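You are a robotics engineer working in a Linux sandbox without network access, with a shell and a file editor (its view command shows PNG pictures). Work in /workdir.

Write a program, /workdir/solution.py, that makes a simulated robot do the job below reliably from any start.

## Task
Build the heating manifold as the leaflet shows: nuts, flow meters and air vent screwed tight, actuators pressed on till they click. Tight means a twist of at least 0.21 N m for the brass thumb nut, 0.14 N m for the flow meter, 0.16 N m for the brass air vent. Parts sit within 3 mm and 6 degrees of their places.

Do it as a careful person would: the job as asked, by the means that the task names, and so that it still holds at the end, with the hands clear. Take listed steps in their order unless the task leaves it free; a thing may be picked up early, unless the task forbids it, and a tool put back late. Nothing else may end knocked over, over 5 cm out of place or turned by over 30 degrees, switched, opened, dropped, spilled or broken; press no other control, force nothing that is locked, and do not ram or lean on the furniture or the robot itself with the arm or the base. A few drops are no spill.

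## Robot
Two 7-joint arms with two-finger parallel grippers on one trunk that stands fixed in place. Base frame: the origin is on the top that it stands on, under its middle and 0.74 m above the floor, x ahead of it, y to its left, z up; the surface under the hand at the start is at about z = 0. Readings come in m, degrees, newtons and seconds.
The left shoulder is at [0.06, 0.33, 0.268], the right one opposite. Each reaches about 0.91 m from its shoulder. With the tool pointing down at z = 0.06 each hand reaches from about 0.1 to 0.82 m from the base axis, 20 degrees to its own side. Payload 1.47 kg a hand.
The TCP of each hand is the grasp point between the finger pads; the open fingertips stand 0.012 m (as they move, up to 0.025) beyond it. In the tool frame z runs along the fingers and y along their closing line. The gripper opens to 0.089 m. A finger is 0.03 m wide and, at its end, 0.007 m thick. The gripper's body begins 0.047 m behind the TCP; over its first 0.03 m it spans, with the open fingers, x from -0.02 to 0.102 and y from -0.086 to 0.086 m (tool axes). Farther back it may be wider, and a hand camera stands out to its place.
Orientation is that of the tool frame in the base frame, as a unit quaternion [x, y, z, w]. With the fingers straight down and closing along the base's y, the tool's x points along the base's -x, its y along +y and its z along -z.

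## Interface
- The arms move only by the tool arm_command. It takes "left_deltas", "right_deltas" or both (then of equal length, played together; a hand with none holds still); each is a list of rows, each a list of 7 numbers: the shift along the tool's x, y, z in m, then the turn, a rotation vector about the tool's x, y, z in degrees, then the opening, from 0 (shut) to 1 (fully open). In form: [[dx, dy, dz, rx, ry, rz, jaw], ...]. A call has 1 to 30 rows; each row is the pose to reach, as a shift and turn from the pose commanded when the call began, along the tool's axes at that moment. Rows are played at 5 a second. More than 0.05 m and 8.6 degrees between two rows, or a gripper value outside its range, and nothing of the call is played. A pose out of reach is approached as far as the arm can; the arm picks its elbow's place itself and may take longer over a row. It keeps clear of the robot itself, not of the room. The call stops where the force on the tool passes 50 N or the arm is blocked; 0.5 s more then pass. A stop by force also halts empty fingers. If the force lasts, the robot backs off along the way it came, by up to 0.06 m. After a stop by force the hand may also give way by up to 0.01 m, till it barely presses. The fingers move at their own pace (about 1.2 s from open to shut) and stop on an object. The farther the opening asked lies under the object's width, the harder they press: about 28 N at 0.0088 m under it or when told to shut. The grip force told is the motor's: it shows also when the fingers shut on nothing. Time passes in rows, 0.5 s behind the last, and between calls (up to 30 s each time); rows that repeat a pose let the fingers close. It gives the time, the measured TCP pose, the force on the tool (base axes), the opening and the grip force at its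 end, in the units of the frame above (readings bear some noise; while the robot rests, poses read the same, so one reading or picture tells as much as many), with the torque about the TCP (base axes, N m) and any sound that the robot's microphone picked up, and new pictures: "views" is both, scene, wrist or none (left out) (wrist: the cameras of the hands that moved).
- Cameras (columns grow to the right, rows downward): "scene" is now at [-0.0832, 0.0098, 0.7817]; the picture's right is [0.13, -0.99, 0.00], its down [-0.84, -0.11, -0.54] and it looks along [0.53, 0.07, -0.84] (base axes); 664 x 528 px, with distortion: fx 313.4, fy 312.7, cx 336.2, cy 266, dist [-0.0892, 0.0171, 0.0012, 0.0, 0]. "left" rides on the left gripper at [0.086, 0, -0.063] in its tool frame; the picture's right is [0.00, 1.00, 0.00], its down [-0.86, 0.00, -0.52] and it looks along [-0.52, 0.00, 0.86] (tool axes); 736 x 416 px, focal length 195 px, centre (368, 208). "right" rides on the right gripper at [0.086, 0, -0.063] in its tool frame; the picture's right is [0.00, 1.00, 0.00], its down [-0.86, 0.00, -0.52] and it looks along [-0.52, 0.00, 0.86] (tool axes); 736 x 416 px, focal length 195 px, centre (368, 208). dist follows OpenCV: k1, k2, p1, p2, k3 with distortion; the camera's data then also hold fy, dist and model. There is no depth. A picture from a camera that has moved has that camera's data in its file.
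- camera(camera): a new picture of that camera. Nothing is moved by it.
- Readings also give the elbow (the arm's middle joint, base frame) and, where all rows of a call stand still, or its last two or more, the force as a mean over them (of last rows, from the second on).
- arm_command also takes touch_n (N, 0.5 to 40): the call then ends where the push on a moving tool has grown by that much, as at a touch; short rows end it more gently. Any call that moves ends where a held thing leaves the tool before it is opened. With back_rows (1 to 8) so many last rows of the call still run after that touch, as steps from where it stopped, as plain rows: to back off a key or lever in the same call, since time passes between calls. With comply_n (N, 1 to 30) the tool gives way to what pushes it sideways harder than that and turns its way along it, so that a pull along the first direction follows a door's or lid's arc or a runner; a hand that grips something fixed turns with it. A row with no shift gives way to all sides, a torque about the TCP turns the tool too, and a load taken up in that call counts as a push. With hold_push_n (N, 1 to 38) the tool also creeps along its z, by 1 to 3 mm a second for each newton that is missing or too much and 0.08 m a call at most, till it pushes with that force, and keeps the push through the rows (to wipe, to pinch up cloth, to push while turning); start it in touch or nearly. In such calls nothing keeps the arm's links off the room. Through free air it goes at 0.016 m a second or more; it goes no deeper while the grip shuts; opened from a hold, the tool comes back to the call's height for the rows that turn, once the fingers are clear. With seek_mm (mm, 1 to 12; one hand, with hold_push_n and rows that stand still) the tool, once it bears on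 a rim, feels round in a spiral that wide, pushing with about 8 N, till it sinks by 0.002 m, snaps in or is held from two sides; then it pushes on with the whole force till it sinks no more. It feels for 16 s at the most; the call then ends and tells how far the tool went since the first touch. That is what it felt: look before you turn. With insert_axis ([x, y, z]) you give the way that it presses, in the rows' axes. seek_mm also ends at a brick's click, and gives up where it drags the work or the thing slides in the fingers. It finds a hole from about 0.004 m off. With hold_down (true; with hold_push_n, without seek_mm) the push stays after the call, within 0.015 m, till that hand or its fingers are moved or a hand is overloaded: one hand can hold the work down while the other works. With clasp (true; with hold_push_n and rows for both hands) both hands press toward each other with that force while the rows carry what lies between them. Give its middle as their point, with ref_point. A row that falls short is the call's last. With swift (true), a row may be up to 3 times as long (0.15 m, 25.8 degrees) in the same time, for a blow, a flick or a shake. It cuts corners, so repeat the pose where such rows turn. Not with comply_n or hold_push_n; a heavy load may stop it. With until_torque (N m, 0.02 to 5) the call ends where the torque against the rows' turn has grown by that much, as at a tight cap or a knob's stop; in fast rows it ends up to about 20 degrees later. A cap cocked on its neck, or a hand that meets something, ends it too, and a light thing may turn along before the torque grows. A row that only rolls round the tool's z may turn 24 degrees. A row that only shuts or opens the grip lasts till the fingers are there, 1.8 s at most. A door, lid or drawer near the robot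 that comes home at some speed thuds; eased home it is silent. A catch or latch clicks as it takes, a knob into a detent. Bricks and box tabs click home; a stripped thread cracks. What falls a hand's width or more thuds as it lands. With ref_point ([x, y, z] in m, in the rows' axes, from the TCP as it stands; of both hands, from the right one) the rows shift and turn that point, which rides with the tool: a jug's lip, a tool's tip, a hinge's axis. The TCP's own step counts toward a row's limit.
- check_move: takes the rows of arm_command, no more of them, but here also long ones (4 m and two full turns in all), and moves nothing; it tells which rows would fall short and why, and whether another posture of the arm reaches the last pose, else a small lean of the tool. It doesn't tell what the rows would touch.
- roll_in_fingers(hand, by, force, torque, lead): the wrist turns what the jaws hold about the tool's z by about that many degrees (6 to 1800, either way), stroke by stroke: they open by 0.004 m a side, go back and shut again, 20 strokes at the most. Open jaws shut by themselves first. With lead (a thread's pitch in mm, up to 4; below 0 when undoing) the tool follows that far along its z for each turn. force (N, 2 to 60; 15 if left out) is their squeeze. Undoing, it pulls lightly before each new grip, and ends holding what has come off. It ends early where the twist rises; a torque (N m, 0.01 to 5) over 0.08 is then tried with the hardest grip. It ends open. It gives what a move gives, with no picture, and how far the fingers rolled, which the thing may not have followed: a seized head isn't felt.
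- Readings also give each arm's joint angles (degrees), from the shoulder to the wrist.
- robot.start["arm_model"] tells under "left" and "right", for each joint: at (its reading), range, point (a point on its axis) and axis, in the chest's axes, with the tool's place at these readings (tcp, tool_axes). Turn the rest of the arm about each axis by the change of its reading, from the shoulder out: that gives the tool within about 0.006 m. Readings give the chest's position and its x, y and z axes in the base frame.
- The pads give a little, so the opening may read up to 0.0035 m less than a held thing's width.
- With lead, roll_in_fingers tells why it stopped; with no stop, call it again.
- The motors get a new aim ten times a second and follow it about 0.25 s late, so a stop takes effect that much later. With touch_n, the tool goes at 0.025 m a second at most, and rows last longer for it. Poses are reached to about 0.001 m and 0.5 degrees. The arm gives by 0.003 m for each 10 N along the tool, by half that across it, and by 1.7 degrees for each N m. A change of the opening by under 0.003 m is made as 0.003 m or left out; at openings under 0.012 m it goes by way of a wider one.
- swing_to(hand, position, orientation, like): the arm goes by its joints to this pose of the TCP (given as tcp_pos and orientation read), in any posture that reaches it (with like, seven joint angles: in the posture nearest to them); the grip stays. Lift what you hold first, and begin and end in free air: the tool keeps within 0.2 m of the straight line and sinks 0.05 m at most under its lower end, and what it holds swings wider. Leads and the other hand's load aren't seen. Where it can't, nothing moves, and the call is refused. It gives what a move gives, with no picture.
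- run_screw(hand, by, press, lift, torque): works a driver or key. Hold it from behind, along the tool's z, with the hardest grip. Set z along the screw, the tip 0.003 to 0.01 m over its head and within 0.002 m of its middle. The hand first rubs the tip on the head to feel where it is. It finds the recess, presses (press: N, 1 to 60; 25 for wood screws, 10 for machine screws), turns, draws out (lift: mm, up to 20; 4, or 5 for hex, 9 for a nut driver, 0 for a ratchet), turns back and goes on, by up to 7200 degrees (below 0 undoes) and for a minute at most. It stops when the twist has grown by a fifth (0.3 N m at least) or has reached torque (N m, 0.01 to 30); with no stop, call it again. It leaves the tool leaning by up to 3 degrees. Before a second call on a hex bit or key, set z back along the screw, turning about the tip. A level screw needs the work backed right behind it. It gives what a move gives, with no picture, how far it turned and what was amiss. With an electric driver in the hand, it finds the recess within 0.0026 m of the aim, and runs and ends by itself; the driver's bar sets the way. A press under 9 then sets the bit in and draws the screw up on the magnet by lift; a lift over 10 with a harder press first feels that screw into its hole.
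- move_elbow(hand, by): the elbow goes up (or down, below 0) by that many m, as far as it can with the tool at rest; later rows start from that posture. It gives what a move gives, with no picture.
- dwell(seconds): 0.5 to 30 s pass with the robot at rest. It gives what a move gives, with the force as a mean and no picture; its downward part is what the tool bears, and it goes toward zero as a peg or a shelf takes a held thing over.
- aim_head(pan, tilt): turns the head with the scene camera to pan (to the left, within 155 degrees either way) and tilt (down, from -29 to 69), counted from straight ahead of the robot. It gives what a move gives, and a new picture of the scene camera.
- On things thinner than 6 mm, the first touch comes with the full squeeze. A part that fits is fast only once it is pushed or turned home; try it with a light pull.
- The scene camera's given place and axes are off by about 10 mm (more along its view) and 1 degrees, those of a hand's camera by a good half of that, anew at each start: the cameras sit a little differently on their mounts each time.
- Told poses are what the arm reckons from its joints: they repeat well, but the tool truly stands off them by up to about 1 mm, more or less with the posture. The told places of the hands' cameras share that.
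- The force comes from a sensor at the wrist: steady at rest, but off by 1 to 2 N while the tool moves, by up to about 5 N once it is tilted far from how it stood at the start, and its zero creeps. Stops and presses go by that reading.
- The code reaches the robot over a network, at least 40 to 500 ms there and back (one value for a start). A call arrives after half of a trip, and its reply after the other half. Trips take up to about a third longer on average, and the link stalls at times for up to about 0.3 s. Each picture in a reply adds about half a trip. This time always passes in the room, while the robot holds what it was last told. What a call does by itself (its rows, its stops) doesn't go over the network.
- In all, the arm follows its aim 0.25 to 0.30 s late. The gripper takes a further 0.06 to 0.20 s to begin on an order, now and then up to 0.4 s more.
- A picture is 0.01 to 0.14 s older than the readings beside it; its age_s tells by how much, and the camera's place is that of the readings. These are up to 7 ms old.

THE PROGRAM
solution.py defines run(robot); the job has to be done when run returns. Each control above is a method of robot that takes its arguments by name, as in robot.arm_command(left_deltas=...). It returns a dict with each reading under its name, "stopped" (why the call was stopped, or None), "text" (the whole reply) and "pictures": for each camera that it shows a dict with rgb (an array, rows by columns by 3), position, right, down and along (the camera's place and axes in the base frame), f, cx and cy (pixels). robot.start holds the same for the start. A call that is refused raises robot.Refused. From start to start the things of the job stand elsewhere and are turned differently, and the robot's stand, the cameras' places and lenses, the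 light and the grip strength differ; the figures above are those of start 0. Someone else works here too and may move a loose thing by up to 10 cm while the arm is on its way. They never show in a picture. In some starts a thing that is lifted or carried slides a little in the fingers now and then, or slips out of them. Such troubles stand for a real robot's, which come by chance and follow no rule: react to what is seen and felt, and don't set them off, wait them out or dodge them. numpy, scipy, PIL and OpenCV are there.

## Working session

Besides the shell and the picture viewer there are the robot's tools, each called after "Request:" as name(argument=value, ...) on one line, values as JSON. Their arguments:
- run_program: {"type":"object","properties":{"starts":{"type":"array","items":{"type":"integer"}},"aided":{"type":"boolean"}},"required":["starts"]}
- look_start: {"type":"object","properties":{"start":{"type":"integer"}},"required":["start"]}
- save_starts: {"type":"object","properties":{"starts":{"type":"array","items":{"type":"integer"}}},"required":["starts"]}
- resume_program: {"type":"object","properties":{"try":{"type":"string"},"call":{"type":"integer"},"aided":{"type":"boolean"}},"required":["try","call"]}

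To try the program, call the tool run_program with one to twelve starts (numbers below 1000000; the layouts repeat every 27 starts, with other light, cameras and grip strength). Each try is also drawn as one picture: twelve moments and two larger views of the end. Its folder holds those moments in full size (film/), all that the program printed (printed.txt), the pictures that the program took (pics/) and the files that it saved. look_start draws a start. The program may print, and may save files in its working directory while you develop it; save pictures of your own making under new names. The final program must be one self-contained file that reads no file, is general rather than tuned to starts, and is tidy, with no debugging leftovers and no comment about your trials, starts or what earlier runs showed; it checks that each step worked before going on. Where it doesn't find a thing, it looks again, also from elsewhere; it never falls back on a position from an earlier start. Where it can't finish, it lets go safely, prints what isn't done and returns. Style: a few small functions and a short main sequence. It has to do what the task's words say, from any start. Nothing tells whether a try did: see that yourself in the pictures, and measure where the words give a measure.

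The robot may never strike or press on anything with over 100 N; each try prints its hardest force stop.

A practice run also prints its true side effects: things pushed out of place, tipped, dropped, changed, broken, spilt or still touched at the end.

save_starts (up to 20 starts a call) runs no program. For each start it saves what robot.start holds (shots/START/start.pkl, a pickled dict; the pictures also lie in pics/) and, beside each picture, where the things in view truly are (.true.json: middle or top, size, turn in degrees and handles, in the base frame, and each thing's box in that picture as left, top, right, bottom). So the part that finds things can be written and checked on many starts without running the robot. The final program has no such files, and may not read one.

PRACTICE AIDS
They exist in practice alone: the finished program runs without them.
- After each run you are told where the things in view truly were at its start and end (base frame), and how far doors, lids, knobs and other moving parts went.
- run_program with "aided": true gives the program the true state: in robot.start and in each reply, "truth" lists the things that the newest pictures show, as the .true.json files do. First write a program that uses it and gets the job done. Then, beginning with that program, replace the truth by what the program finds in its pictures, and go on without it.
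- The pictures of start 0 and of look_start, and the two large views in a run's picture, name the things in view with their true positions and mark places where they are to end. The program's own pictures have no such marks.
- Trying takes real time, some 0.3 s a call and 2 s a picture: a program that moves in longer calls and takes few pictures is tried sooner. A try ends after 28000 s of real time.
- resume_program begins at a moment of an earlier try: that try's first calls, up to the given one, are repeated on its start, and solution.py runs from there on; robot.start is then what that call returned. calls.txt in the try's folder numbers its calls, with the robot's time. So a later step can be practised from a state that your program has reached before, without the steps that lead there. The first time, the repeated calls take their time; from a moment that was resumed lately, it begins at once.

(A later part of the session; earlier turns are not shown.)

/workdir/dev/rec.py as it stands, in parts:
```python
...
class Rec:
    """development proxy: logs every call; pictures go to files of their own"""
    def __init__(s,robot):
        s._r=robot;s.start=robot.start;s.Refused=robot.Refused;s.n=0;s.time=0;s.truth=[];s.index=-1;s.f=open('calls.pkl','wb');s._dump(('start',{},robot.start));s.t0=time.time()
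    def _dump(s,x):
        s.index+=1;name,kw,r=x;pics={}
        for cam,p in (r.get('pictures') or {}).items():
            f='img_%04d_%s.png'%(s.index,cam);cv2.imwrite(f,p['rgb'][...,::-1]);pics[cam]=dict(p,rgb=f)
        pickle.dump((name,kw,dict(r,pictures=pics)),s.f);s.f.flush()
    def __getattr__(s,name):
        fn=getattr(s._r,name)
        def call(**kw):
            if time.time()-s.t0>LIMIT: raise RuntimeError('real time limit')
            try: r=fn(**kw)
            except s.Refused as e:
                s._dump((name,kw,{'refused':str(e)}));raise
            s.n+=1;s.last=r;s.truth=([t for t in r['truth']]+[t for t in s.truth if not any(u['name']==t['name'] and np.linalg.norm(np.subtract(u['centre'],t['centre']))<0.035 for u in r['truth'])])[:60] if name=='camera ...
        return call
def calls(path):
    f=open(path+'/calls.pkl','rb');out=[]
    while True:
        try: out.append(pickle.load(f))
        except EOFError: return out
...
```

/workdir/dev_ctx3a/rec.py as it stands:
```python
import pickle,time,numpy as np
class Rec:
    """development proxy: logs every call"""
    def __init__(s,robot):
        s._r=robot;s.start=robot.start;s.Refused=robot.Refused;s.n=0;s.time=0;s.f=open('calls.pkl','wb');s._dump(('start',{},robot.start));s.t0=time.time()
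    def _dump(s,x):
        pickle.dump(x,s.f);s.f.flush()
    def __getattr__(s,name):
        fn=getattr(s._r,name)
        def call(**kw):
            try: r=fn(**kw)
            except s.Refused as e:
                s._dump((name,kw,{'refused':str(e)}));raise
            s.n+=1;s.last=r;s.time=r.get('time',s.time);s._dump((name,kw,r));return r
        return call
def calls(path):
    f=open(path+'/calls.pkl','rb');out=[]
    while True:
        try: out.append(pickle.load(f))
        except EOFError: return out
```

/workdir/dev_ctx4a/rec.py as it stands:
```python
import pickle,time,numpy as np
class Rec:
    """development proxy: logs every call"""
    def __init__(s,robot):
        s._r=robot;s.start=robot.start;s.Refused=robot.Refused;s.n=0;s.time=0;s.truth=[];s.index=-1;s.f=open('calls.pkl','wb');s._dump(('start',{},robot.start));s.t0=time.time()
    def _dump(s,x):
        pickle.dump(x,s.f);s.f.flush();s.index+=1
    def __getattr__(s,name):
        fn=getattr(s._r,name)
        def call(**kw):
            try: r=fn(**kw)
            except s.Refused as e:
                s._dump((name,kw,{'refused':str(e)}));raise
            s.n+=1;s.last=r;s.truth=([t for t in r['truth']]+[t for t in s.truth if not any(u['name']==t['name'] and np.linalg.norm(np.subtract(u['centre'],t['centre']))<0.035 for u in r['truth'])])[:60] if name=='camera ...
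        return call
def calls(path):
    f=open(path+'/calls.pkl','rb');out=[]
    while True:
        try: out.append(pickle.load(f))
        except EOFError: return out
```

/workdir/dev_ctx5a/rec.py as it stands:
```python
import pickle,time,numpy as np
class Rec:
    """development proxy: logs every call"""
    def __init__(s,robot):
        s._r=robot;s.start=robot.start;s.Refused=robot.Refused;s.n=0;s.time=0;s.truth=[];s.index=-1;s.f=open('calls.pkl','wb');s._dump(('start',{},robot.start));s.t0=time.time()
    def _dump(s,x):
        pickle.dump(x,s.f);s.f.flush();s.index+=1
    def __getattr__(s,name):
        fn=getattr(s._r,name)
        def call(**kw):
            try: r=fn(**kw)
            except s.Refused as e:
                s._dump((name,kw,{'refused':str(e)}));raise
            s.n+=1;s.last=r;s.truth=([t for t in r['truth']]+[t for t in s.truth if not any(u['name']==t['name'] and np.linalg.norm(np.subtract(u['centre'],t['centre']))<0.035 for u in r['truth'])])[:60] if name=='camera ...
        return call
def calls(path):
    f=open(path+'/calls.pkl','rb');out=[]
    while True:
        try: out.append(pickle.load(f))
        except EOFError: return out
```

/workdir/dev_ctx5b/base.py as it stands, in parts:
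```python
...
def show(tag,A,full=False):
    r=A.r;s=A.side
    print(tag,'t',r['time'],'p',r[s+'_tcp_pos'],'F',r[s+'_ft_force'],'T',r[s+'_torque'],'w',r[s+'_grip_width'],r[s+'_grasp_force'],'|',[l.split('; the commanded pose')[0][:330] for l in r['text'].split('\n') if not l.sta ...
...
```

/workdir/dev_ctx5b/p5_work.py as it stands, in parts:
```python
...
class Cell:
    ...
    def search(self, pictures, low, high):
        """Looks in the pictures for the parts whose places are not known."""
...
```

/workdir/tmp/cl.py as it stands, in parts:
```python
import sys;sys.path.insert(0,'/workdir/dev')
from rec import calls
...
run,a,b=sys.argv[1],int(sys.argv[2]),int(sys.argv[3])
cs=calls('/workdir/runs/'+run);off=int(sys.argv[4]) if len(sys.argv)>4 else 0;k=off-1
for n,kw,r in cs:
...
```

```bash
cd /workdir && cat > tmp/show.py <<'E'
"""show.py RUN idx... : tiles pictures of a run (by call number) to tmp/show.png"""
import sys;sys.path.insert(0,'/workdir/dev')
from rec import calls
import cv2,numpy as np,glob
run=sys.argv[1];want=[int(a) for a in sys.argv[2:]]
cs=calls('/workdir/runs/'+run);k=-1;ims=[]
for n,kw,r in cs:
    k+='refused' not in r
    if k in want and r.get('pictures'):
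        for cam,p in r['pictures'].items():
            im=cv2.imread('/workdir/runs/'+run+'/'+p['rgb']);cv2.putText(im,'%d %s'%(k,cam),(5,20),0,0.7,(0,255,255),2);ims.append(im)
while len(ims)%2: ims.append(ims[0]*0)
cv2.imwrite('/workdir/tmp/show.png',np.vstack([np.hstack(ims[i:i+2]) for i in range(0,len(ims),2)]))
E
python3 tmp/cl.py 023_start152 51 90 | cut -c1-170; python3 tmp/show.py 023_start152 53 55 61 63 80 82
```

```text
51 came camera=left 
52 arm_ left_de=6 [428.7, 186.5, 143.8] tilt0 F [-0.1, -0.1, -0.1] w88.7 j [-6, -8, 27, 140, 5, 48, 106] 
53 came camera=left 
54 arm_ left_de=4 [432.5, 287.0, 143.6] tilt0 F [0.0, -0.1, -0.1] w88.7 j [-11, -12, 18, 144, 5, 47, 91] 
55 came camera=left 
56 arm_ left_de=3 [432.2, 278.8, 146.7] tilt4 F [-0.3, -0.2, 0.2] w31.6 j [-11, -12, 20, 143, 1, 49, 97] 
57 arm_ left_de=15 touch_n=7 [432.1, 281.8, 91.7] tilt4 F [0.0, -0.2, 0.0] w31.6 j [-12, -4, 21, 146, -3, 38, 100] 
58 arm_ left_de=1 [433.1, 281.3, 94.6] tilt4 F [0.1, -0.3, 4.8] w15.6 j [-12, -5, 21, 146, -3, 38, 100] 
59 arm_ left_de=3 [432.4, 281.6, 102.2] tilt3 F [0.0, -0.2, -5.4] w15.6 j [-12, -6, 21, 146, -2, 40, 99] 
60 arm_ left_de=4 [432.4, 279.3, 161.5] tilt3 F [0.0, -0.2, -5.5] w15.6 j [-11, -13, 20, 142, 1, 51, 96] 
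61 came camera=left 
62 arm_ left_de=20 [451.2, 1.1, 142.0] tilt0 F [0.0, 0.0, -5.5] w15.6 j [12, 15, 30, 115, -10, 52, 48] 
63 came camera=left 
64 arm_ left_de=3 [451.7, 0.8, 134.7] tilt0 F [0.1, -0.1, -5.7] w15.6 j [12, 16, 30, 115, -10, 51, 48] 
65 arm_ left_de=12 touch_n=8 [451.2, 1.4, 120.9] tilt0 F [-0.2, 0.0, -5.1] w15.6 j [12, 17, 29, 116, -11, 49, 49]  stopped in row 8 (left hand): touch
66 arm_ left_de=3 [453.3, 0.1, 124.5] tilt0 F [0.2, 0.0, -5.6] w15.6 j [12, 17, 30, 116, -11, 50, 48] 
67 arm_ left_de=9 touch_n=8 [453.1, -0.3, 121.3] tilt0 F [-0.5, 0.0, -4.9] w15.6 j [12, 18, 29, 116, -11, 49, 48]  stopped in row 5 (left hand): touch
68 arm_ left_de=3 [449.9, 0.9, 125.5] tilt0 F [0.0, -0.1, -5.7] w15.6 j [12, 17, 29, 116, -11, 50, 48] 
69 arm_ left_de=9 touch_n=8 [449.4, 1.0, 119.8] tilt0 F [-0.1, -0.1, -5.5] w15.6 j [13, 17, 29, 116, -11, 49, 49]  stopped in row 5 (left hand): touch
70 arm_ left_de=3 [452.2, 2.2, 124.1] tilt1 F [-0.1, -0.3, -5.7] w15.6 j [12, 17, 29, 117, -11, 49, 48] 
71 arm_ left_de=8 touch_n=8 [451.9, 2.1, 121.0] tilt1 F [-0.3, 0.1, -5.3] w15.6 j [12, 17, 29, 117, -11, 48, 48]  stopped in row 4 (left hand): touch
72 arm_ left_de=3 [451.5, 0.3, 124.9] tilt0 F [-0.1, 0.0, -5.7] w15.6 j [12, 17, 29, 116, -10, 50, 48] 
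73 arm_ left_de=9 touch_n=8 [451.3, -0.5, 120.8] tilt0 F [-0.4, -0.1, -4.8] w15.6 j [13, 18, 29, 116, -11, 49, 48]  stopped in row 5 (left hand): touch
74 arm_ left_de=3 [451.5, 0.8, 124.6] tilt0 F [0.0, 0.0, -5.7] w15.6 j [13, 17, 29, 116, -11, 50, 48] 
75 arm_ left_de=9 touch_n=4 [451.4, 0.8, 120.9] tilt0 F [-0.4, 0.0, -5.2] w15.6 j [13, 18, 29, 116, -11, 50, 48]  stopped in row 4 (left hand): touch
76 arm_ left_de=10 hold_pu=8 seek_mm=5 insert_=[0.0, 0.01, 1.0] [447.3, 3.4, 114.9] tilt0 F [1.5, -2.8, -3.7] w15.6 j [13, 17, 28, 117, -10, 48, 50]  stopped in row 10 (l
77 arm_ left_de=1 [447.2, 3.3, 114.9] tilt0 F [0.0, -0.4, -0.2] w25.2 j [14, 17, 28, 117, -11, 49, 50] 
78 arm_ left_de=4 [447.5, 3.4, 174.7] tilt0 F [0.0, -0.1, -0.3] w25.2 j [13, 12, 29, 113, -7, 57, 47] 
79 arm_ left_de=6 [352.2, -3.1, 160.7] tilt0 F [0.1, -0.2, -0.2] w88.7 j [16, 0, 33, 129, 0, 51, 51] 
80 came camera=left 
81 arm_ left_de=5 [452.4, 0.9, 160.5] tilt0 F [-0.2, -0.5, 0.0] w88.7 j [14, 14, 28, 113, -8, 55, 48] 
82 came camera=left 
85 arm_ left_de=1 [452.1, 0.9, 160.5] tilt0 F [-0.1, -0.4, 0.0] w88.7 j [14, 14, 28, 113, -8, 55, 48] 
86 arm_ left_de=3 [451.8, 0.6, 200.0] tilt0 F [0.1, -0.2, -0.1] w88.7 j [14, 11, 28, 110, -6, 61, 46] 
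87 arm_ left_de=7 [352.4, -3.3, 126.8] tilt0 F [0.2, -0.2, -0.3] w88.7 j [17, 3, 32, 132, -3, 45, 53] 
88 came camera=left 
89 arm_ left_de=6 [452.1, 0.2, 126.6] tilt0 F [0.2, -0.2, 0.1] w88.7 j [15, 16, 26, 116, -9, 50, 49] 
90 came camera=left 
```

View /workdir/tmp/show.png

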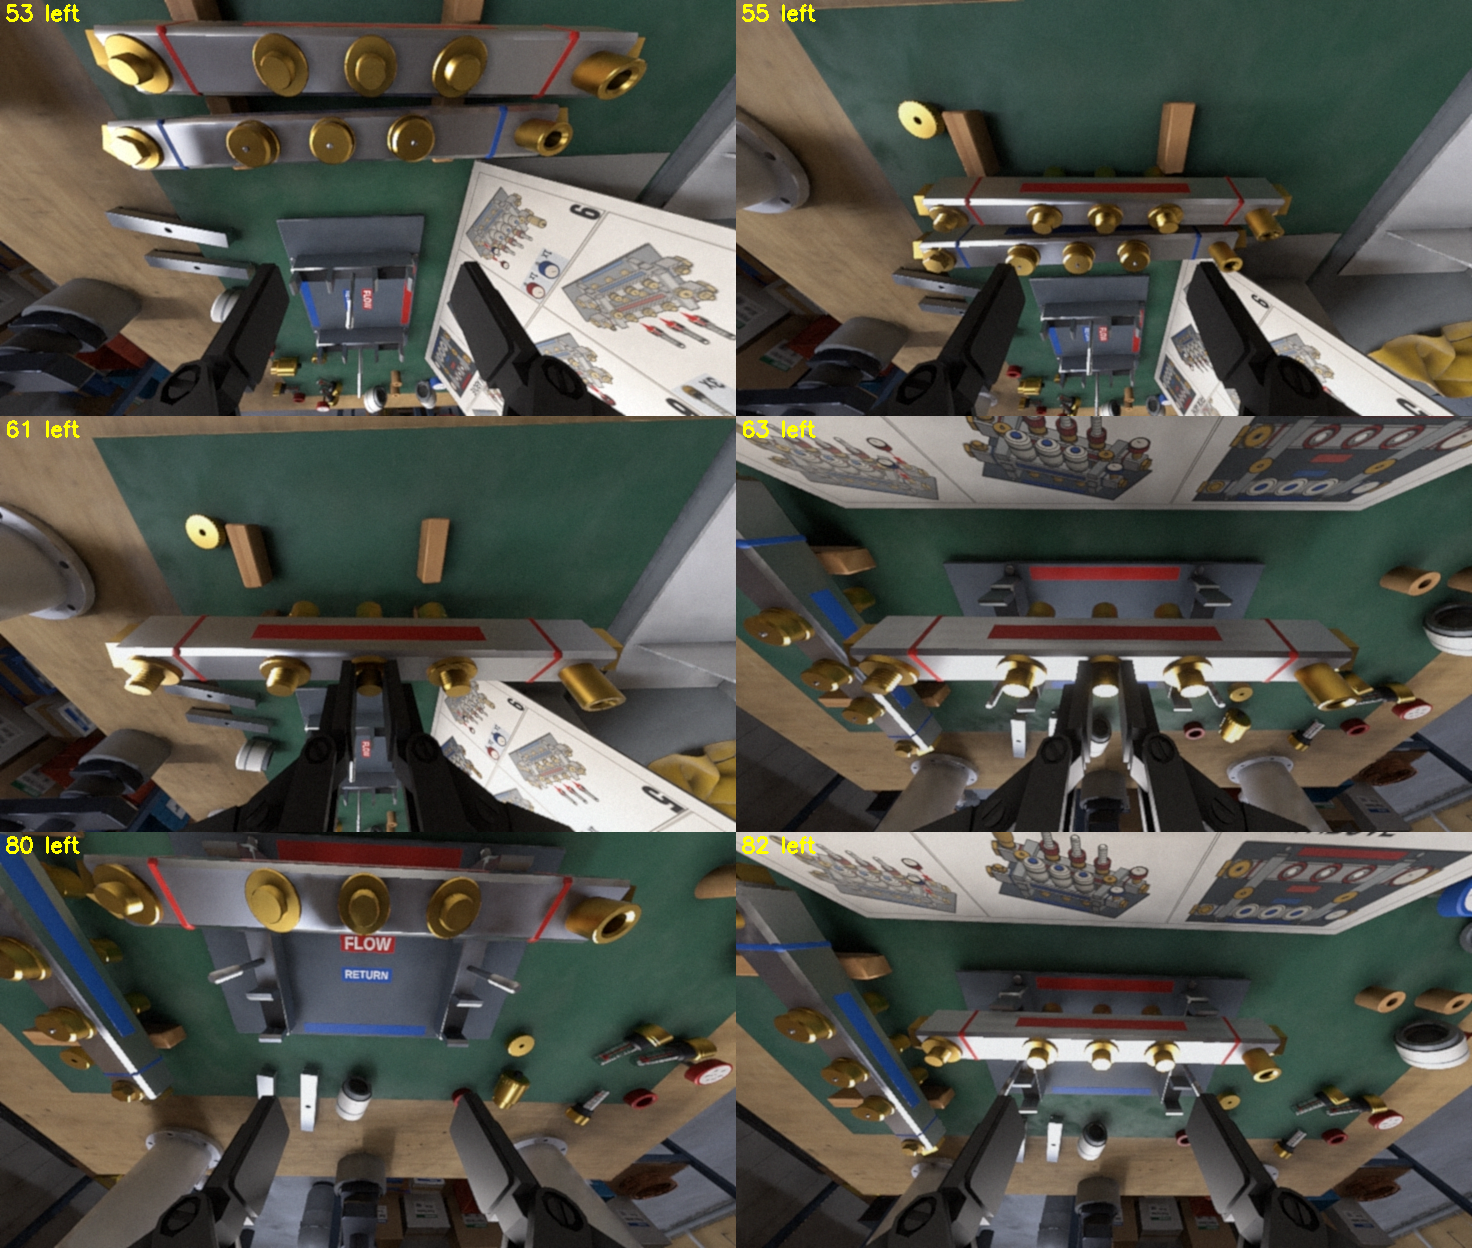

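```bash
cd /workdir && python3 - <<'E'
import sys;sys.path.insert(0,'dev')
from rec import calls
cs=calls('runs/023_start152')
for n,kw,r in cs[53:56]:
    if n=='camera':
        for t in r['truth'][:5]: print(t)
        break
print(r.keys())
E
cat dev/ev.py; for r in 135 153; do grep -n -m1 -B8 -A12 "TROUBLE the blue bar" runs/023_start$r/notes.txt | cut -c1-200; done
```

```text
{'name': 'red flow bar', 'centre': [0.434, 0.289, 0.048], 'size': [0.31, 0.032, 0.075], 'yaw': -2.0, 'tilt': 18, 'foot_top_z': [0.007, 0.088]}
{'name': 'blue return bar', 'centre': [0.408, 0.245, 0.051], 'size': [0.31, 0.032, 0.075], 'yaw': 0.0, 'tilt': 0, 'foot_top_z': [0.013, 0.088]}
{'name': 'clamp strap', 'centre': [0.2, 0.143, 0.012], 'size': [0.02, 0.132, 0.015], 'yaw': 77.0, 'tilt': 4, 'foot_top_z': [0.0, 0.024]}
{'name': 'clamp strap', 'centre': [0.203, 0.081, 0.012], 'size': [0.02, 0.132, 0.015], 'yaw': -99.0, 'tilt': 4, 'foot_top_z': [0.0, 0.024]}
{'name': 'red lock collar', 'centre': [0.229, -0.411, 0.016], 'size': [0.031, 0.031, 0.013], 'yaw': -113.0, 'tilt': 0, 'foot_top_z': [0.009, 0.022]}
dict_keys(['stopped', 'text', 'taken', 'truth', 'pictures'])
"""offline evaluation helpers; exec'd on top of the built source"""
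import sys,time,pickle,os;sys.path.insert(0,'/workdir/dev')
import build,ds,view
exec(build.source())
def seen(t): return '%s(%d,%d,%d|%d)'%(t.kind,*np.round(t.middle*1000),round(angle(t.pose.axis,Z)))
def record(*a): pass
def checkpoint(*a): pass
def setup(k,recal=False):
    d=ds.get(k);f='/workdir/tmp/cal_%d.pkl'%k
    if recal or not os.path.exists(f):
        out={}
        for side,a in(('left',0),('right',4)):
            m,b,miss=calibrate([Picture(p,FULL_OPEN,Pose()) for p in d['pics'][a:a+4]]);out[side]=(m.p,m.R,b.p,b.R,miss)
        pickle.dump(out,open(f,'wb'))
    c=pickle.load(open(f,'rb'));d['cal']=c
    d['pic']=lambda i:Picture(d['pics'][i],FULL_OPEN,Pose(*c[d['pics'][i]['side']][:2]))
    b0,b1=Pose(*c['left'][2:4]),Pose(*c['right'][2:4]);d['bench']=Bench(b0.nudged(b0.step_to(b1)/2))
    d['nsurvey']=20 if k!=5 else 20
    if d['looks']:
        d['nsurvey']=min(20,len(d['pics']))
    return d
def fake_cell(bench):
    c=Cell.__new__(Cell);c.bench=bench;c.arms=[];c.dropped=False;return c
def match(t,truth):
    us=[u for u in truth if u['kind']==t.kind]
    u=min(us,key=lambda u:np.linalg.norm(u['centre']-t.middle)) if us else None
    if u is None or np.linalg.norm(u['centre']-t.middle)>0.03: return None
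    return u
def errors(t,u):
    e=(t.middle-u['centre'])*1000;dt=angle(t.pose.axis,Z)-u['tilt'];dy=0
    if t.kind not in ROUND:
        dy=(np.degrees(np.arctan2(t.pose.R[1,0],t.pose.R[0,0]))-u['yaw']+180)%360-180
        if t.kind=='strap': dy=dy%180-90
    return e,dt,dy
def save_things(f,ts): pickle.dump([(t.kind,t.pose.p,t.pose.R) for t in ts],open(f,'wb'))
def load_things(f): return [Thing(k,Pose(p,R)) for k,p,R in pickle.load(open(f,'rb'))]
def pmap(fn,items):
    import multiprocessing as mp
    cv2.setNumThreads(1)
    with mp.get_context('fork').Pool(2) as pool:
        for r in pool.imap(fn,items): yield r
def layout(k):
    """start readings and the bench with the loose parts as the survey found them"""
    c=pickle.load(open('/workdir/tmp/cal_%d.pkl'%k,'rb'));b0,b1=Pose(*c['left'][2:4]),Pose(*c['right'][2:4]);b=Bench(b0.nudged(b0.step_to(b1)/2))
    b.loose=load_things('/workdir/tmp/found_%d.pkl'%k);st=pickle.load(open('/workdir/shots/%d/start.pkl'%k,'rb'));st.pop('pictures')
    return st,b
class Still:
    Refused=KeyError
    def __init__(s,start): s.start=start
    def dwell(s,**k): return dict(s.start,stopped=None)
def draw_map(b,centre,half=0.15,extra=(),f='/workdir/tmp/a.png',S=3000):
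    im=np.full((int(2*half*S),)*2+(3,),235,np.uint8)
    col=dict(steel=(150,150,150),brass=(40,160,200),red=(0,0,220),blue=(220,60,0),black=(20,20,20),white=(255,255,255),grey=(120,120,120),clear=(90,140,140),wood=(90,150,190),plate=(170,160,150))
    g=np.stack(np.meshgrid(np.arange(im.shape[0]),np.arange(im.shape[1]),indexing='ij'),-1)
    P=np.concatenate([centre[:2]+half-g/S,g[...,:1]*0],-1);im[b.ground(P)>.005]=(170,200,170)
    pts=[(p,col[l]) for t in [*b.others(),*extra] for p,l in zip(t.pose(t.shape.points),t.shape.looks) if p[2]<.12]
    for p,c in sorted(pts,key=lambda x:x[0][2]):
        v,u=((centre[:2]+half-p[:2])*S).astype(int);cv2.circle(im,(int(u),int(v)),5,c,-1)
    cv2.imwrite(f,im);return im
16-[83 214s] track [-0.17,-0.74] 0.00217 base [407.6,50.6] [0.2,0.56]
17-[85 217s] poke [0.0,0.0] 13.1 [0.05,-0.03] [0.5,0.2,-5.1]
18-[87 219s] poke [1.5,0.0] 13 [1.35,0.07] [0.0,-0.1,-4.8]
19-[89 222s] poke [-1.5,0.0] 13.2 [-0.55,0.07] [1.5,0.0,-4.8]
20-[91 224s] poke [0.0,1.5] 12.7 [-0.35,1.67] [1.1,-0.2,-5.0]
21-[93 227s] poke [-0.0,-1.5] 12.9 [0.05,-1.93] [-0.1,0.0,-4.9]
22-[95 229s] poke [0.0,0.0] 12.9 [0.05,0.47] [0.8,0.2,-5.4]
23-[96 246s] sought 11.4 [0.05,-0.73] 
24:[96 246s] TROUBLE the blue bar did not slide onto its seat
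25-[103 259s] laid down blue bar(418,375,47|0)
26-[103 259s] === step 1
27-[107 262s] take blue bar(419,375,47|0){0.4,-1.6,0.3|0} left tilt 0 cost 0 fits 1 spare 16
28-[113 272s] hold blue bar(418,375,116|0){0.5,-2.3,-0.4|0} [1.79,0.13] 32
29-[115 275s] hold blue bar(362,51,94|0){-0.1,-3.2,-4.2|0} [1.55,0.32] 32
30-[115 275s] track [0.13,0.14] -0.0465 base [407.7,50.7] [0.06,0.43]
31-[117 279s] poke [0.0,0.0] 4.44 [-0.08,0.59] [0.3,0.0,-4.6]
32-[123 285s] track [0.09,-0.18] 0.0764 base [407.8,50.6] [0.39,0.61]
33-[123 285s] inspect blue bar(363,51,61|0){0.2,-1.6,0.5|0} 0 [-0.04,0.02] -0.0375 [1.79,0.51] [0.51]
34-[123 285s] === step 2
35-[128 300s] take strap(244,-57,14|4){0.6,1.8,-0.4|-1} right tilt 4 cost 7 fits 1 spare 16
36-[134 310s] hold strap(243,-55,85|4){-0.8,1.0,-0.9|-1} [1.77,0.37] 20
16-[82 212s] track [-0.33,-0.2] 0.0249 base [357.0,100.4] [0.31,0.44]
17-[84 215s] poke [0.0,0.0] 11.1 [0.22,0.03] [0.1,0.0,-5.5]
18-[86 218s] poke [1.5,0.0] 10.9 [0.62,-0.07] [-1.3,0.5,-5.0]
19-[88 221s] poke [-1.5,0.0] 11.2 [0.02,-0.17] [2.7,0.8,-5.4]
20-[90 223s] poke [0.0,1.5] 11 [0.32,1.73] [1.8,0.2,-5.4]
21-[92 226s] poke [-0.0,-1.5] 11.3 [-0.28,-1.57] [3.2,-1.0,-5.7]
22-[94 228s] poke [0.0,0.0] 13.4 [-0.28,1.03] [3.1,-0.2,-6.3]
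23-[95 246s] sought 9.07 [0.6,-2.1] 
24:[95 246s] TROUBLE the blue bar did not slide onto its seat
25-[102 260s] laid down blue bar(193,126,47|0)
26-[102 260s] === step 1
27-[106 264s] take blue bar(194,124,46|1){1.9,-0.3,1.5|-1} left tilt 1 cost 1 fits 1 spare 16
28-[112 274s] hold blue bar(193,124,116|1){2.5,0.6,-4.8|0} [1.45,0.0] 32.1
29-[114 279s] hold blue bar(311,100,94|0){1.1,1.1,-4.0|1} [1.48,0.0] 32.1
30-[114 279s] track [0.01,0.14] -0.0889 base [357.0,100.5] [0.35,0.39]
31-[116 283s] poke [0.0,0.0] 4.52 [0.41,-0.35] [-0.4,0.1,-4.8]
32-[122 289s] track [0.2,-0.82] 0.0896 base [357.2,99.7] [0.56,0.57]
33-[122 289s] inspect blue bar(312,100,61|0){1.1,0.8,0.5|0} 0 [-0.21,-0.29] -0.0472 [1.77,0.51] [0.51]
34-[122 289s] === step 2
35-[127 302s] take strap(193,-18,13|4){-0.2,-1.3,0.3|-1} right tilt 4 cost 20 fits 1 spare 16
36-[133 312s] hold strap(190,-15,83|5){-0.9,-0.8,0.3|-2} [1.86,0.6] 20.1
```

```bash
cd /workdir && sed -n 12,16p runs/023_start135/notes.txt | cut -c1-200; sed -n 12,16p runs/023_start153/notes.txt | cut -c1-200;  python3 - <<'E'
import re,glob
for f in sorted(glob.glob('/workdir/runs/023_*/notes.txt')):
    last=None
    for l in open(f):
        m=re.search(r'(take|hold|pass) (.*?)\(.*?\)\{(.*?),(.*?),(.*?)\|(.*?)\}',l)
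        if m:
            e=[float(x) for x in m.groups()[2:]]
            n=sum(x*x for x in e[:3])**.5
            if m[1]!='take' and (n>3.3 or abs(e[3])>3): print(f[-13:-10],l.strip()[:110],'| before',last)
            last=(m[1],e)
E
```

```text
[70 188s] === step 1
[74 194s] take blue bar(286,373,47|0){0.3,0.4,0.3|0} left tilt 0 cost 31 fits 1 spare 16
[80 204s] hold blue bar(285,372,116|0){0.7,-0.0,-0.3|0} [1.79,0.14] 32
[83 214s] hold blue bar(363,52,95|0){0.3,-1.3,-12.9|0} [1.06,0.16] 32
[83 214s] track [-0.17,-0.74] 0.00217 base [407.6,50.6] [0.2,0.56]
[70 189s] === step 1
[74 197s] take blue bar(359,343,50|1){-0.5,1.7,0.5|-1} left tilt 1 cost 1 fits 1 spare 16
[80 207s] hold blue bar(357,344,119|1){-1.4,0.3,-10.1|-1} [0.75,0.0] 32.1
[82 212s] hold blue bar(311,100,94|0){0.6,2.8,-11.0|1} [0.72,0.0] 32.1
[82 212s] track [-0.33,-0.2] 0.0249 base [357.0,100.4] [0.31,0.44]
135 [83 214s] hold blue bar(363,52,95|0){0.3,-1.3,-12.9|0} [1.06,0.16] 32 | before ('hold', [0.7, -0.0, -0.3, 0.0])
135 [115 275s] hold blue bar(362,51,94|0){-0.1,-3.2,-4.2|0} [1.55,0.32] 32 | before ('hold', [0.5, -2.3, -0.4, 0.0])
135 [238 650s] hold nut(246,51,85|8){1.6,-0.3,-0.0|-7} [1.67,0.48] 26.8 | before ('take', [1.6, -1.0, 0.2, -7.0])
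135 [240 653s] hold nut(407,-36,124|0){1.9,-1.0,0.5|7} [1.55,0.37] 26.8 | before ('hold', [1.6, -0.3, -0.0, -7.0])
135 [555 1685s] pass actuator(270,-1,120|45){0.5,1.9,-0.7|4} -> actuator(271,1,118|49){-0.0,0.3,1.2|0} [1.71,0.51] | before ('hold', [0.2, -0.0, -0.6, 1.0])
135 [634 1830s] pass actuator(270,-1,113|21){1.3,2.1,5.9|28} -> actuator(270,-1,112|21){0.7,1.7,7.4|28} [1.72,0.58 | before ('hold', [-0.4, -2.2, 0.7, 1.0])
135 [641 1844s] hold actuator(270,0,111|21){1.1,1.0,8.0|28} [1.54,0.25] 42 | before ('pass', [1.3, 2.1, 5.9, 28.0])
136 [220 797s] hold meter(218,-82,90|97){-1.8,-1.6,-1.8|5} [0.73,0.25] 25.6 | before ('take', [-2.1, -0.2, -1.4, 4.0])
136 [226 811s] pass meter(270,14,121|49){-1.3,-0.6,-1.0|4} -> meter(270,14,119|53){-1.3,-0.9,0.5|0} [1.34,0.33] | before ('hold', [-1.8, -1.6, -1.8, 5.0])
136 [267 962s] hold meter(247,-501,78|96){-3.6,0.8,1.6|1} [0.62,0.27] 25.6 | before ('take', [-3.1, 1.1, 2.3, 1.0])
136 [274 981s] pass meter(270,14,121|48){-0.9,-0.8,3.1|1} -> meter(270,13,123|49){-0.8,0.1,0.6|0} [1.13,0.37] | before ('hold', [-3.6, 0.8, 1.6, 1.0])
136 [377 1348s] hold collar(381,-376,85|6){-1.9,-0.5,1.0|-6} [1.44,0.22] 30.8 | before ('take', [-1.0, 0.2, 1.7, -6.0])
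136 [379 1352s] hold collar(454,50,164|0){-2.9,0.0,1.1|6} [1.68,0.28] 30.8 | before ('hold', [-1.9, -0.5, 1.0, -6.0])
136 [684 1998s] hold actuator(272,2,130|44){-1.6,-2.1,2.0|1} [1.61,0.26] 41.9 | before ('pass', [-1.7, 0.4, -0.5, 0.0])
136 [686 2002s] hold actuator(366,-46,130|0){-1.2,-3.0,0.8|1} [1.43,0.29] 41.9 | before ('hold', [-1.6, -2.1, 2.0, 1.0])
136 [746 2105s] hold red thermometer(242,-43,93|10){-2.5,0.8,1.3|-5} [1.67,0.45] 36 | before ('take', [-1.2, -1.3, 1.7, -10.0])
136 [748 2108s] hold red thermometer(453,-128,127|0){-2.4,0.9,1.2|5} [1.7,0.46] 36 | before ('hold', [-2.5, 0.8, 1.3, -5.0])
138 [209 429s] hold strap(359,-38,119|0){-0.4,-0.3,1.6|4} [1.99,0.42] 20.5 | before ('hold', [-0.1, -0.3, 2.1, 3.0])
138 [303 864s] hold meter(287,-188,87|97){2.0,1.4,2.5|0} [0.55,0.23] 25.5 | before ('take', [2.3, 1.1, 3.4, 0.0])
138 [309 877s] pass meter(271,14,150|48){1.1,-0.1,4.4|0} -> meter(271,14,153|47){0.7,0.4,1.0|1} [1.44,0.31] | before ('hold', [2.0, 1.4, 2.5, 0.0])
138 [371 990s] hold meter(270,12,149|47){0.4,2.3,2.4|1} [1.53,0.24] 19.6 | before ('pass', [-0.0, 1.0, 0.3, 0.0])
138 [373 994s] hold meter(405,99,136|0){-0.3,0.2,3.5|1} [1.3,0.16] 19.6 | before ('hold', [0.4, 2.3, 2.4, 1.0])
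140 [299 1192s] hold meter(220,-386,82|97){-0.6,0.7,-10.4|2} [0.05,0.12] 25.2 | before ('take', [-0.4, -1.0, -0.4, 2.0])
140 [306 1214s] pass meter(270,8,126|20){0.3,9.8,-3.5|2} -> meter(270,16,122|16){0.1,2.2,1.2|6} [1.09,0.35] | before ('hold', [-0.6, 0.7, -10.4, 2.0])
140 [313 1230s] hold meter(269,15,121|16){0.9,1.5,1.1|6} [1.44,0.21] 19.6 | before ('pass', [0.3, 9.8, -3.5, 2.0])
140 [317 1237s] hold meter(453,51,136|0){0.2,0.7,2.1|7} [0.92,0.12] 19.6 | before ('hold', [0.9, 1.5, 1.1, 6.0])
140 [395 1536s] hold meter(269,11,122|36){0.8,1.0,-1.7|6} [1.26,0.22] 19.9 | before ('pass', [-0.9, -0.4, -0.0, -1.0])
140 [399 1543s] hold meter(453,1,136|0){0.2,1.3,-0.6|7} [0.57,0.13] 19.9 | before ('hold', [0.8, 1.0, -1.7, 6.0])
141 [126 279s] hold strap(409,-138,119|0){-1.2,0.4,-3.4|1} [1.96,0.37] 20.1 | before ('hold', [-0.6, -0.4, -0.9, -1.0])
141 [233 787s] hold meter(271,11,121|37){-0.3,1.3,0.2|6} [1.12,0.18] 19.2 | before ('pass', [0.5, 0.2, 0.9, 0.0])
141 [237 793s] hold meter(454,2,135|0){-0.5,1.5,-0.4|9} [1.54,0.15] 19.2 | before ('hold', [-0.3, 1.3, 0.2, 6.0])
141 [288 960s] hold meter(271,10,121|50){-1.2,1.6,2.8|-1} [1.62,0.24] 19.6 | before ('pass', [0.1, -1.4, 2.3, 1.0])
141 [290 964s] hold meter(453,-50,135|0){-1.3,-0.4,3.2|1} [1.14,0.17] 19.6 | before ('hold', [-1.2, 1.6, 2.8, -1.0])
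141 [321 1095s] hold meter(248,-386,84|103){2.6,-0.7,3.8|-6} [1.06,0.21] 26 | before ('take', [2.9, -0.2, 4.4, -6.0])
141 [327 1109s] pass meter(271,16,119|52){0.4,-1.6,4.7|-7} -> meter(271,13,123|45){0.3,0.8,1.1|0} [1.3,0.31] | before ('hold', [2.6, -0.7, 3.8, -6.0])
141 [554 1660s] pass actuator(270,-1,134|45){0.0,-1.2,-20.7|3} -> actuator(270,0,133|45){-0.4,-1.8,-19.6|3} [1.66, | before ('take', [-0.8, 0.6, 0.3, 0.0])
141 [561 1674s] hold actuator(271,0,132|45){-0.8,-2.1,-18.7|3} [1.63,0.4] 41.7 | before ('pass', [0.0, -1.2, -20.7, 3.0])
147 [223 858s] hold meter(407,-418,85|100){0.7,2.3,2.8|-6} [1.09,0.23] 25.5 | before ('take', [0.2, 2.4, 2.9, -6.0])
147 [229 873s] pass meter(268,13,122|50){-0.4,-1.1,3.8|-6} -> meter(268,11,124|44){-0.3,1.0,2.0|0} [1.38,0.36] | before ('hold', [0.7, 2.3, 2.8, -6.0])
147 [238 892s] hold meter(455,49,136|0){-1.3,0.1,3.1|0} [1.14,0.17] 19.2 | before ('hold', [-1.0, 1.7, 2.5, 0.0])
147 [321 1174s] hold meter(243,50,107|0){-1.2,0.9,3.3|0} [1.14,0.31] 19.5 | before ('take', [-0.0, -0.4, 2.8, 0.0])
147 [349 1238s] hold meter(245,50,107|1){-2.3,-0.2,2.8|-1} [1.1,0.28] 19.5 | before ('take', [-1.4, -0.6, 2.2, -1.0])
147 [363 1270s] hold meter(243,49,104|1){-0.4,0.1,4.9|-1} [1.07,0.21] 19.2 | before ('take', [-0.3, 0.4, 4.0, 0.0])
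147 [381 1308s] hold meter(245,50,105|1){-0.7,0.8,4.2|-1} [1.29,0.24] 19.5 | before ('take', [-1.1, -0.5, 3.8, -1.0])
147 [409 1371s] hold meter(243,50,106|0){-0.8,0.0,3.8|0} [1.36,0.25] 20.1 | before ('take', [-0.2, 0.4, 3.0, 0.0])
147 [437 1434s] hold meter(243,50,107|1){-0.5,0.8,3.3|-1} [1.19,0.28] 20.1 | before ('take', [0.1, -0.4, 3.0, -1.0])
147 [497 1565s] hold meter(242,50,104|2){-0.2,0.4,5.1|-1} [1.01,0.17] 20.1 | before ('take', [-0.6, 0.2, 4.4, -2.0])
147 [690 2026s] hold meter(244,50,108|1){-1.0,0.4,3.2|-1} [1.57,0.24] 20.1 | before ('take', [-0.5, 0.6, 1.8, -1.0])
147 [764 2196s] hold meter(245,50,108|1){-1.3,0.5,-3.0|1} [1.25,0.15] 20.1 | before ('take', [-0.5, -0.0, 1.7, -1.0])
148 [104 267s] hold strap(408,38,119|0){-1.2,0.0,-0.3|4} [1.99,0.46] 20.5 | before ('hold', [-0.6, -0.2, -1.2, -3.0])
148 [123 306s] hold strap(227,43,86|5){-2.2,1.5,-3.4|-1} [1.7,0.35] 20.5 | before ('take', [-1.2, 1.8, -3.3, -1.0])
148 [125 310s] hold strap(409,-137,119|0){-2.8,1.0,-4.9|1} [1.7,0.3] 20 | before ('hold', [-2.2, 1.5, -3.4, -1.0])
148 [185 588s] hold nut(258,148,84|12){-0.2,0.9,1.8|-11} [1.47,0.35] 27.5 | before ('take', [0.6, 0.9, 1.2, -12.0])
148 [334 1205s] hold meter(209,-292,84|77){0.7,-0.5,-1.2|8} [0.8,0.35] 14.3 | before ('take', [-0.1, -1.0, -1.1, 8.0])
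148 [596 1895s] pass actuator(271,-1,134|45){-0.8,1.8,-0.2|5} -> actuator(271,-1,132|51){-0.8,2.1,1.7|-1} [0.95,0. | before ('take', [-1.3, -0.4, 0.4, 0.0])
148 [603 1910s] hold actuator(271,-2,132|51){-1.2,2.8,1.3|-1} [1.39,0.41] 41.3 | before ('pass', [-0.8, 1.8, -0.2, 5.0])
148 [655 2011s] pass actuator(269,-8,181|90){-1.0,1.0,-1.3|4} -> actuator(269,-7,180|93){-1.0,0.2,-0.1|1} [1.58,0. | before ('hold', [-0.4, 0.6, 0.1, 0.0])
150 [63 175s] hold blue bar(410,294,119|1){-3.1,0.7,1.0|-1} [1.68,0.14] 31.9 | before ('take', [-2.3, 0.2, 1.1, -1.0])
152 [61 176s] hold red bar(432,283,113|4){1.2,3.6,2.2|13} [0.94,0.18] 15.6 | before ('take', [1.9, 4.0, 2.1, 14.0])
152 [63 180s] hold red bar(451,2,93|0){3.8,-0.7,1.9|14} [1.16,0.18] 15.6 | before ('hold', [1.2, 3.6, 2.2, 13.0])
153 [80 207s] hold blue bar(357,344,119|1){-1.4,0.3,-10.1|-1} [0.75,0.0] 32.1 | before ('take', [-0.5, 1.7, 0.5, -1.0])
153 [82 212s] hold blue bar(311,100,94|0){0.6,2.8,-11.0|1} [0.72,0.0] 32.1 | before ('hold', [-1.4, 0.3, -10.1, -1.0])
153 [112 274s] hold blue bar(193,124,116|1){2.5,0.6,-4.8|0} [1.45,0.0] 32.1 | before ('take', [1.9, -0.3, 1.5, -1.0])
153 [114 279s] hold blue bar(311,100,94|0){1.1,1.1,-4.0|1} [1.48,0.0] 32.1 | before ('hold', [2.5, 0.6, -4.8, 0.0])
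156 [142 304s] hold strap(408,-86,119|0){-0.6,0.6,1.3|5} [1.98,0.53] 20.4 | before ('hold', [-1.1, 1.4, 0.6, -2.0])
156 [286 955s] hold meter(538,-266,86|100){-0.6,-1.9,3.0|-2} [0.62,0.23] 25.6 | before ('take', [-1.2, -2.4, 3.1, -3.0])
156 [294 978s] pass meter(323,13,140|57){0.2,-1.9,3.2|-2} -> meter(322,12,141|58){0.7,-0.6,1.6|-3} [0.93,0.29] | before ('hold', [-0.6, -1.9, 3.0, -2.0])
156 [424 1206s] hold meter(240,48,108|4){1.6,1.4,2.3|-4} [0.59,0.3] 20 | before ('take', [1.3, 0.8, 2.5, -4.0])
156 [452 1252s] hold meter(241,49,108|1){0.8,0.7,-5.2|0} [0.08,0.1] 20 | before ('take', [1.2, -0.3, 1.9, -1.0])
158 [102 236s] hold strap(409,139,120|0){-0.8,-0.2,-0.9|5} [1.91,0.44] 20.4 | before ('hold', [0.7, -0.2, -0.4, 0.0])
158 [121 274s] hold meter(255,-399,80|108){1.8,-1.3,1.6|-4} [1.5,0.22] 25.6 | before ('take', [0.9, -1.5, 2.0, -4.0])
158 [708 1952s] hold blue thermometer(365,-75,128|0){-0.7,-0.8,-0.1|5} [1.54,0.55] 36 | before ('hold', [-1.2, -0.8, 0.6, -2.0])
```

```bash
cd /workdir && python3 - <<'E'
import sys;sys.path.insert(0,'dev')
from rec import calls
import glob
for f in sorted(glob.glob('runs/023_*')):
    k=-1
    for n,kw,r in calls(f):
        k+='refused' not in r
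        s=r.get('stopped')
        if 'refused' in r: print(f[-3:],k,n,'REFUSED',r['refused'][:110])
        elif s and not any(w in s for w in ('changed by as much','torque asked','it sank')): print(f[-3:],k,n,s[:150])
E
```

```text
135 463 arm_command stopped in row 9 (right hand): the force on the tool passed its limit at 50 N (the readings are from after the stop); the commanded pose is now the me
135 608 arm_command stopped in row 6 (right hand): the held thing left the tool; the commanded pose is now the measured one
136 704 arm_command stopped in row 10 (left hand): the force on the tool passed its limit at 52 N (the readings are from after the stop); the commanded pose is now the me
140 351 swing_to stopped (right hand): the held thing left the tool; the commanded pose is now the measured one
140 475 arm_command stopped in row 10 (right hand): the held thing left the tool; the commanded pose is now the measured one
147 141 arm_command stopped in row 4 (right hand): the held thing left the tool; the commanded pose is now the measured one
147 286 swing_to REFUSED it found no way there; nothing moved
148 512 arm_command stopped in row 4 (right hand): the held thing left the tool; the commanded pose is now the measured one
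148 682 arm_command stopped in row 4 (left hand): the held thing left the tool; the commanded pose is now the measured one
153 171 arm_command stopped in row 14 (left hand): the held thing left the tool; the commanded pose is now the measured one
156 101 arm_command stopped in row 4 (right hand): the held thing left the tool; the commanded pose is now the measured one
156 302 swing_to REFUSED it found no way there; nothing moved
```

```bash
cd /workdir && for r in 135 136 141 148 150 158; do echo == $r; grep -E "TROUBLE|gone" runs/023_start$r/notes.txt | cut -c1-130; done
```

```text
== 135
[96 246s] TROUBLE the blue bar did not slide onto its seat
[155 345s] TROUBLE there is no room for the left hand
[466 1445s] TROUBLE the right arm was held up: it fell short
[581 1729s] TROUBLE the left arm was held up: it fell short
[608 1776s] TROUBLE the actuator slipped out
[657 1869s] TROUBLE the left arm was held up: it fell short
[716 1975s] TROUBLE the left arm was held up: it fell short
== 136
[563 1764s] TROUBLE the left arm was held up: it fell short
[583 1798s] gone actuator(264,-328,29|90) [-2.3,-0.0]
[628 1878s] TROUBLE the left arm was held up: it fell short
[705 2033s] TROUBLE the actuator did not click
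[719 2055s] TROUBLE the left arm was held up: it fell short
== 141
[141 305s] gone meter(334,226,25|92) [0.13,0.03]
[522 1602s] TROUBLE the left arm was held up: it fell short
[582 1705s] TROUBLE the left arm was held up: it fell short
[640 1807s] TROUBLE the left arm was held up: it fell short
== 148
[512 1729s] TROUBLE the actuator slipped out
[564 1832s] TROUBLE the left arm was held up: it fell short
[622 1944s] TROUBLE the left arm was held up: it fell short
[682 2064s] TROUBLE the left arm was held up: stopped in row 4 (left hand): the held thing left the tool; the commanded pose is no
== 150
[99 229s] TROUBLE the fingers did not close on the strap
[132 291s] gone strap(242,148,16|0){-1.1,0.7,0.5|0} [-0.11,0.41]
[326 1121s] TROUBLE the fingers did not close on the meter
[338 1150s] TROUBLE the fingers did not close on the meter
[343 1158s] TROUBLE the left arm was held up: it fell short
[354 1184s] TROUBLE the fingers did not close on the meter
[392 1278s] TROUBLE the fingers did not close on the meter
[397 1287s] TROUBLE the left arm was held up: it fell short
[623 1874s] TROUBLE the left arm was held up: it fell short
[679 1972s] TROUBLE the left arm was held up: it fell short
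[744 2092s] TROUBLE the left arm was held up: it fell short
== 158
[146 328s] TROUBLE the fingers did not close on the strap
[155 344s] gone strap(243,51,17|0){0.1,0.4,0.4|0} [-1.19,-0.01]
[549 1692s] TROUBLE the left arm was held up: it fell short
[604 1784s] TROUBLE the left arm was held up: it fell short
[660 1878s] TROUBLE the left arm was held up: it fell short
```

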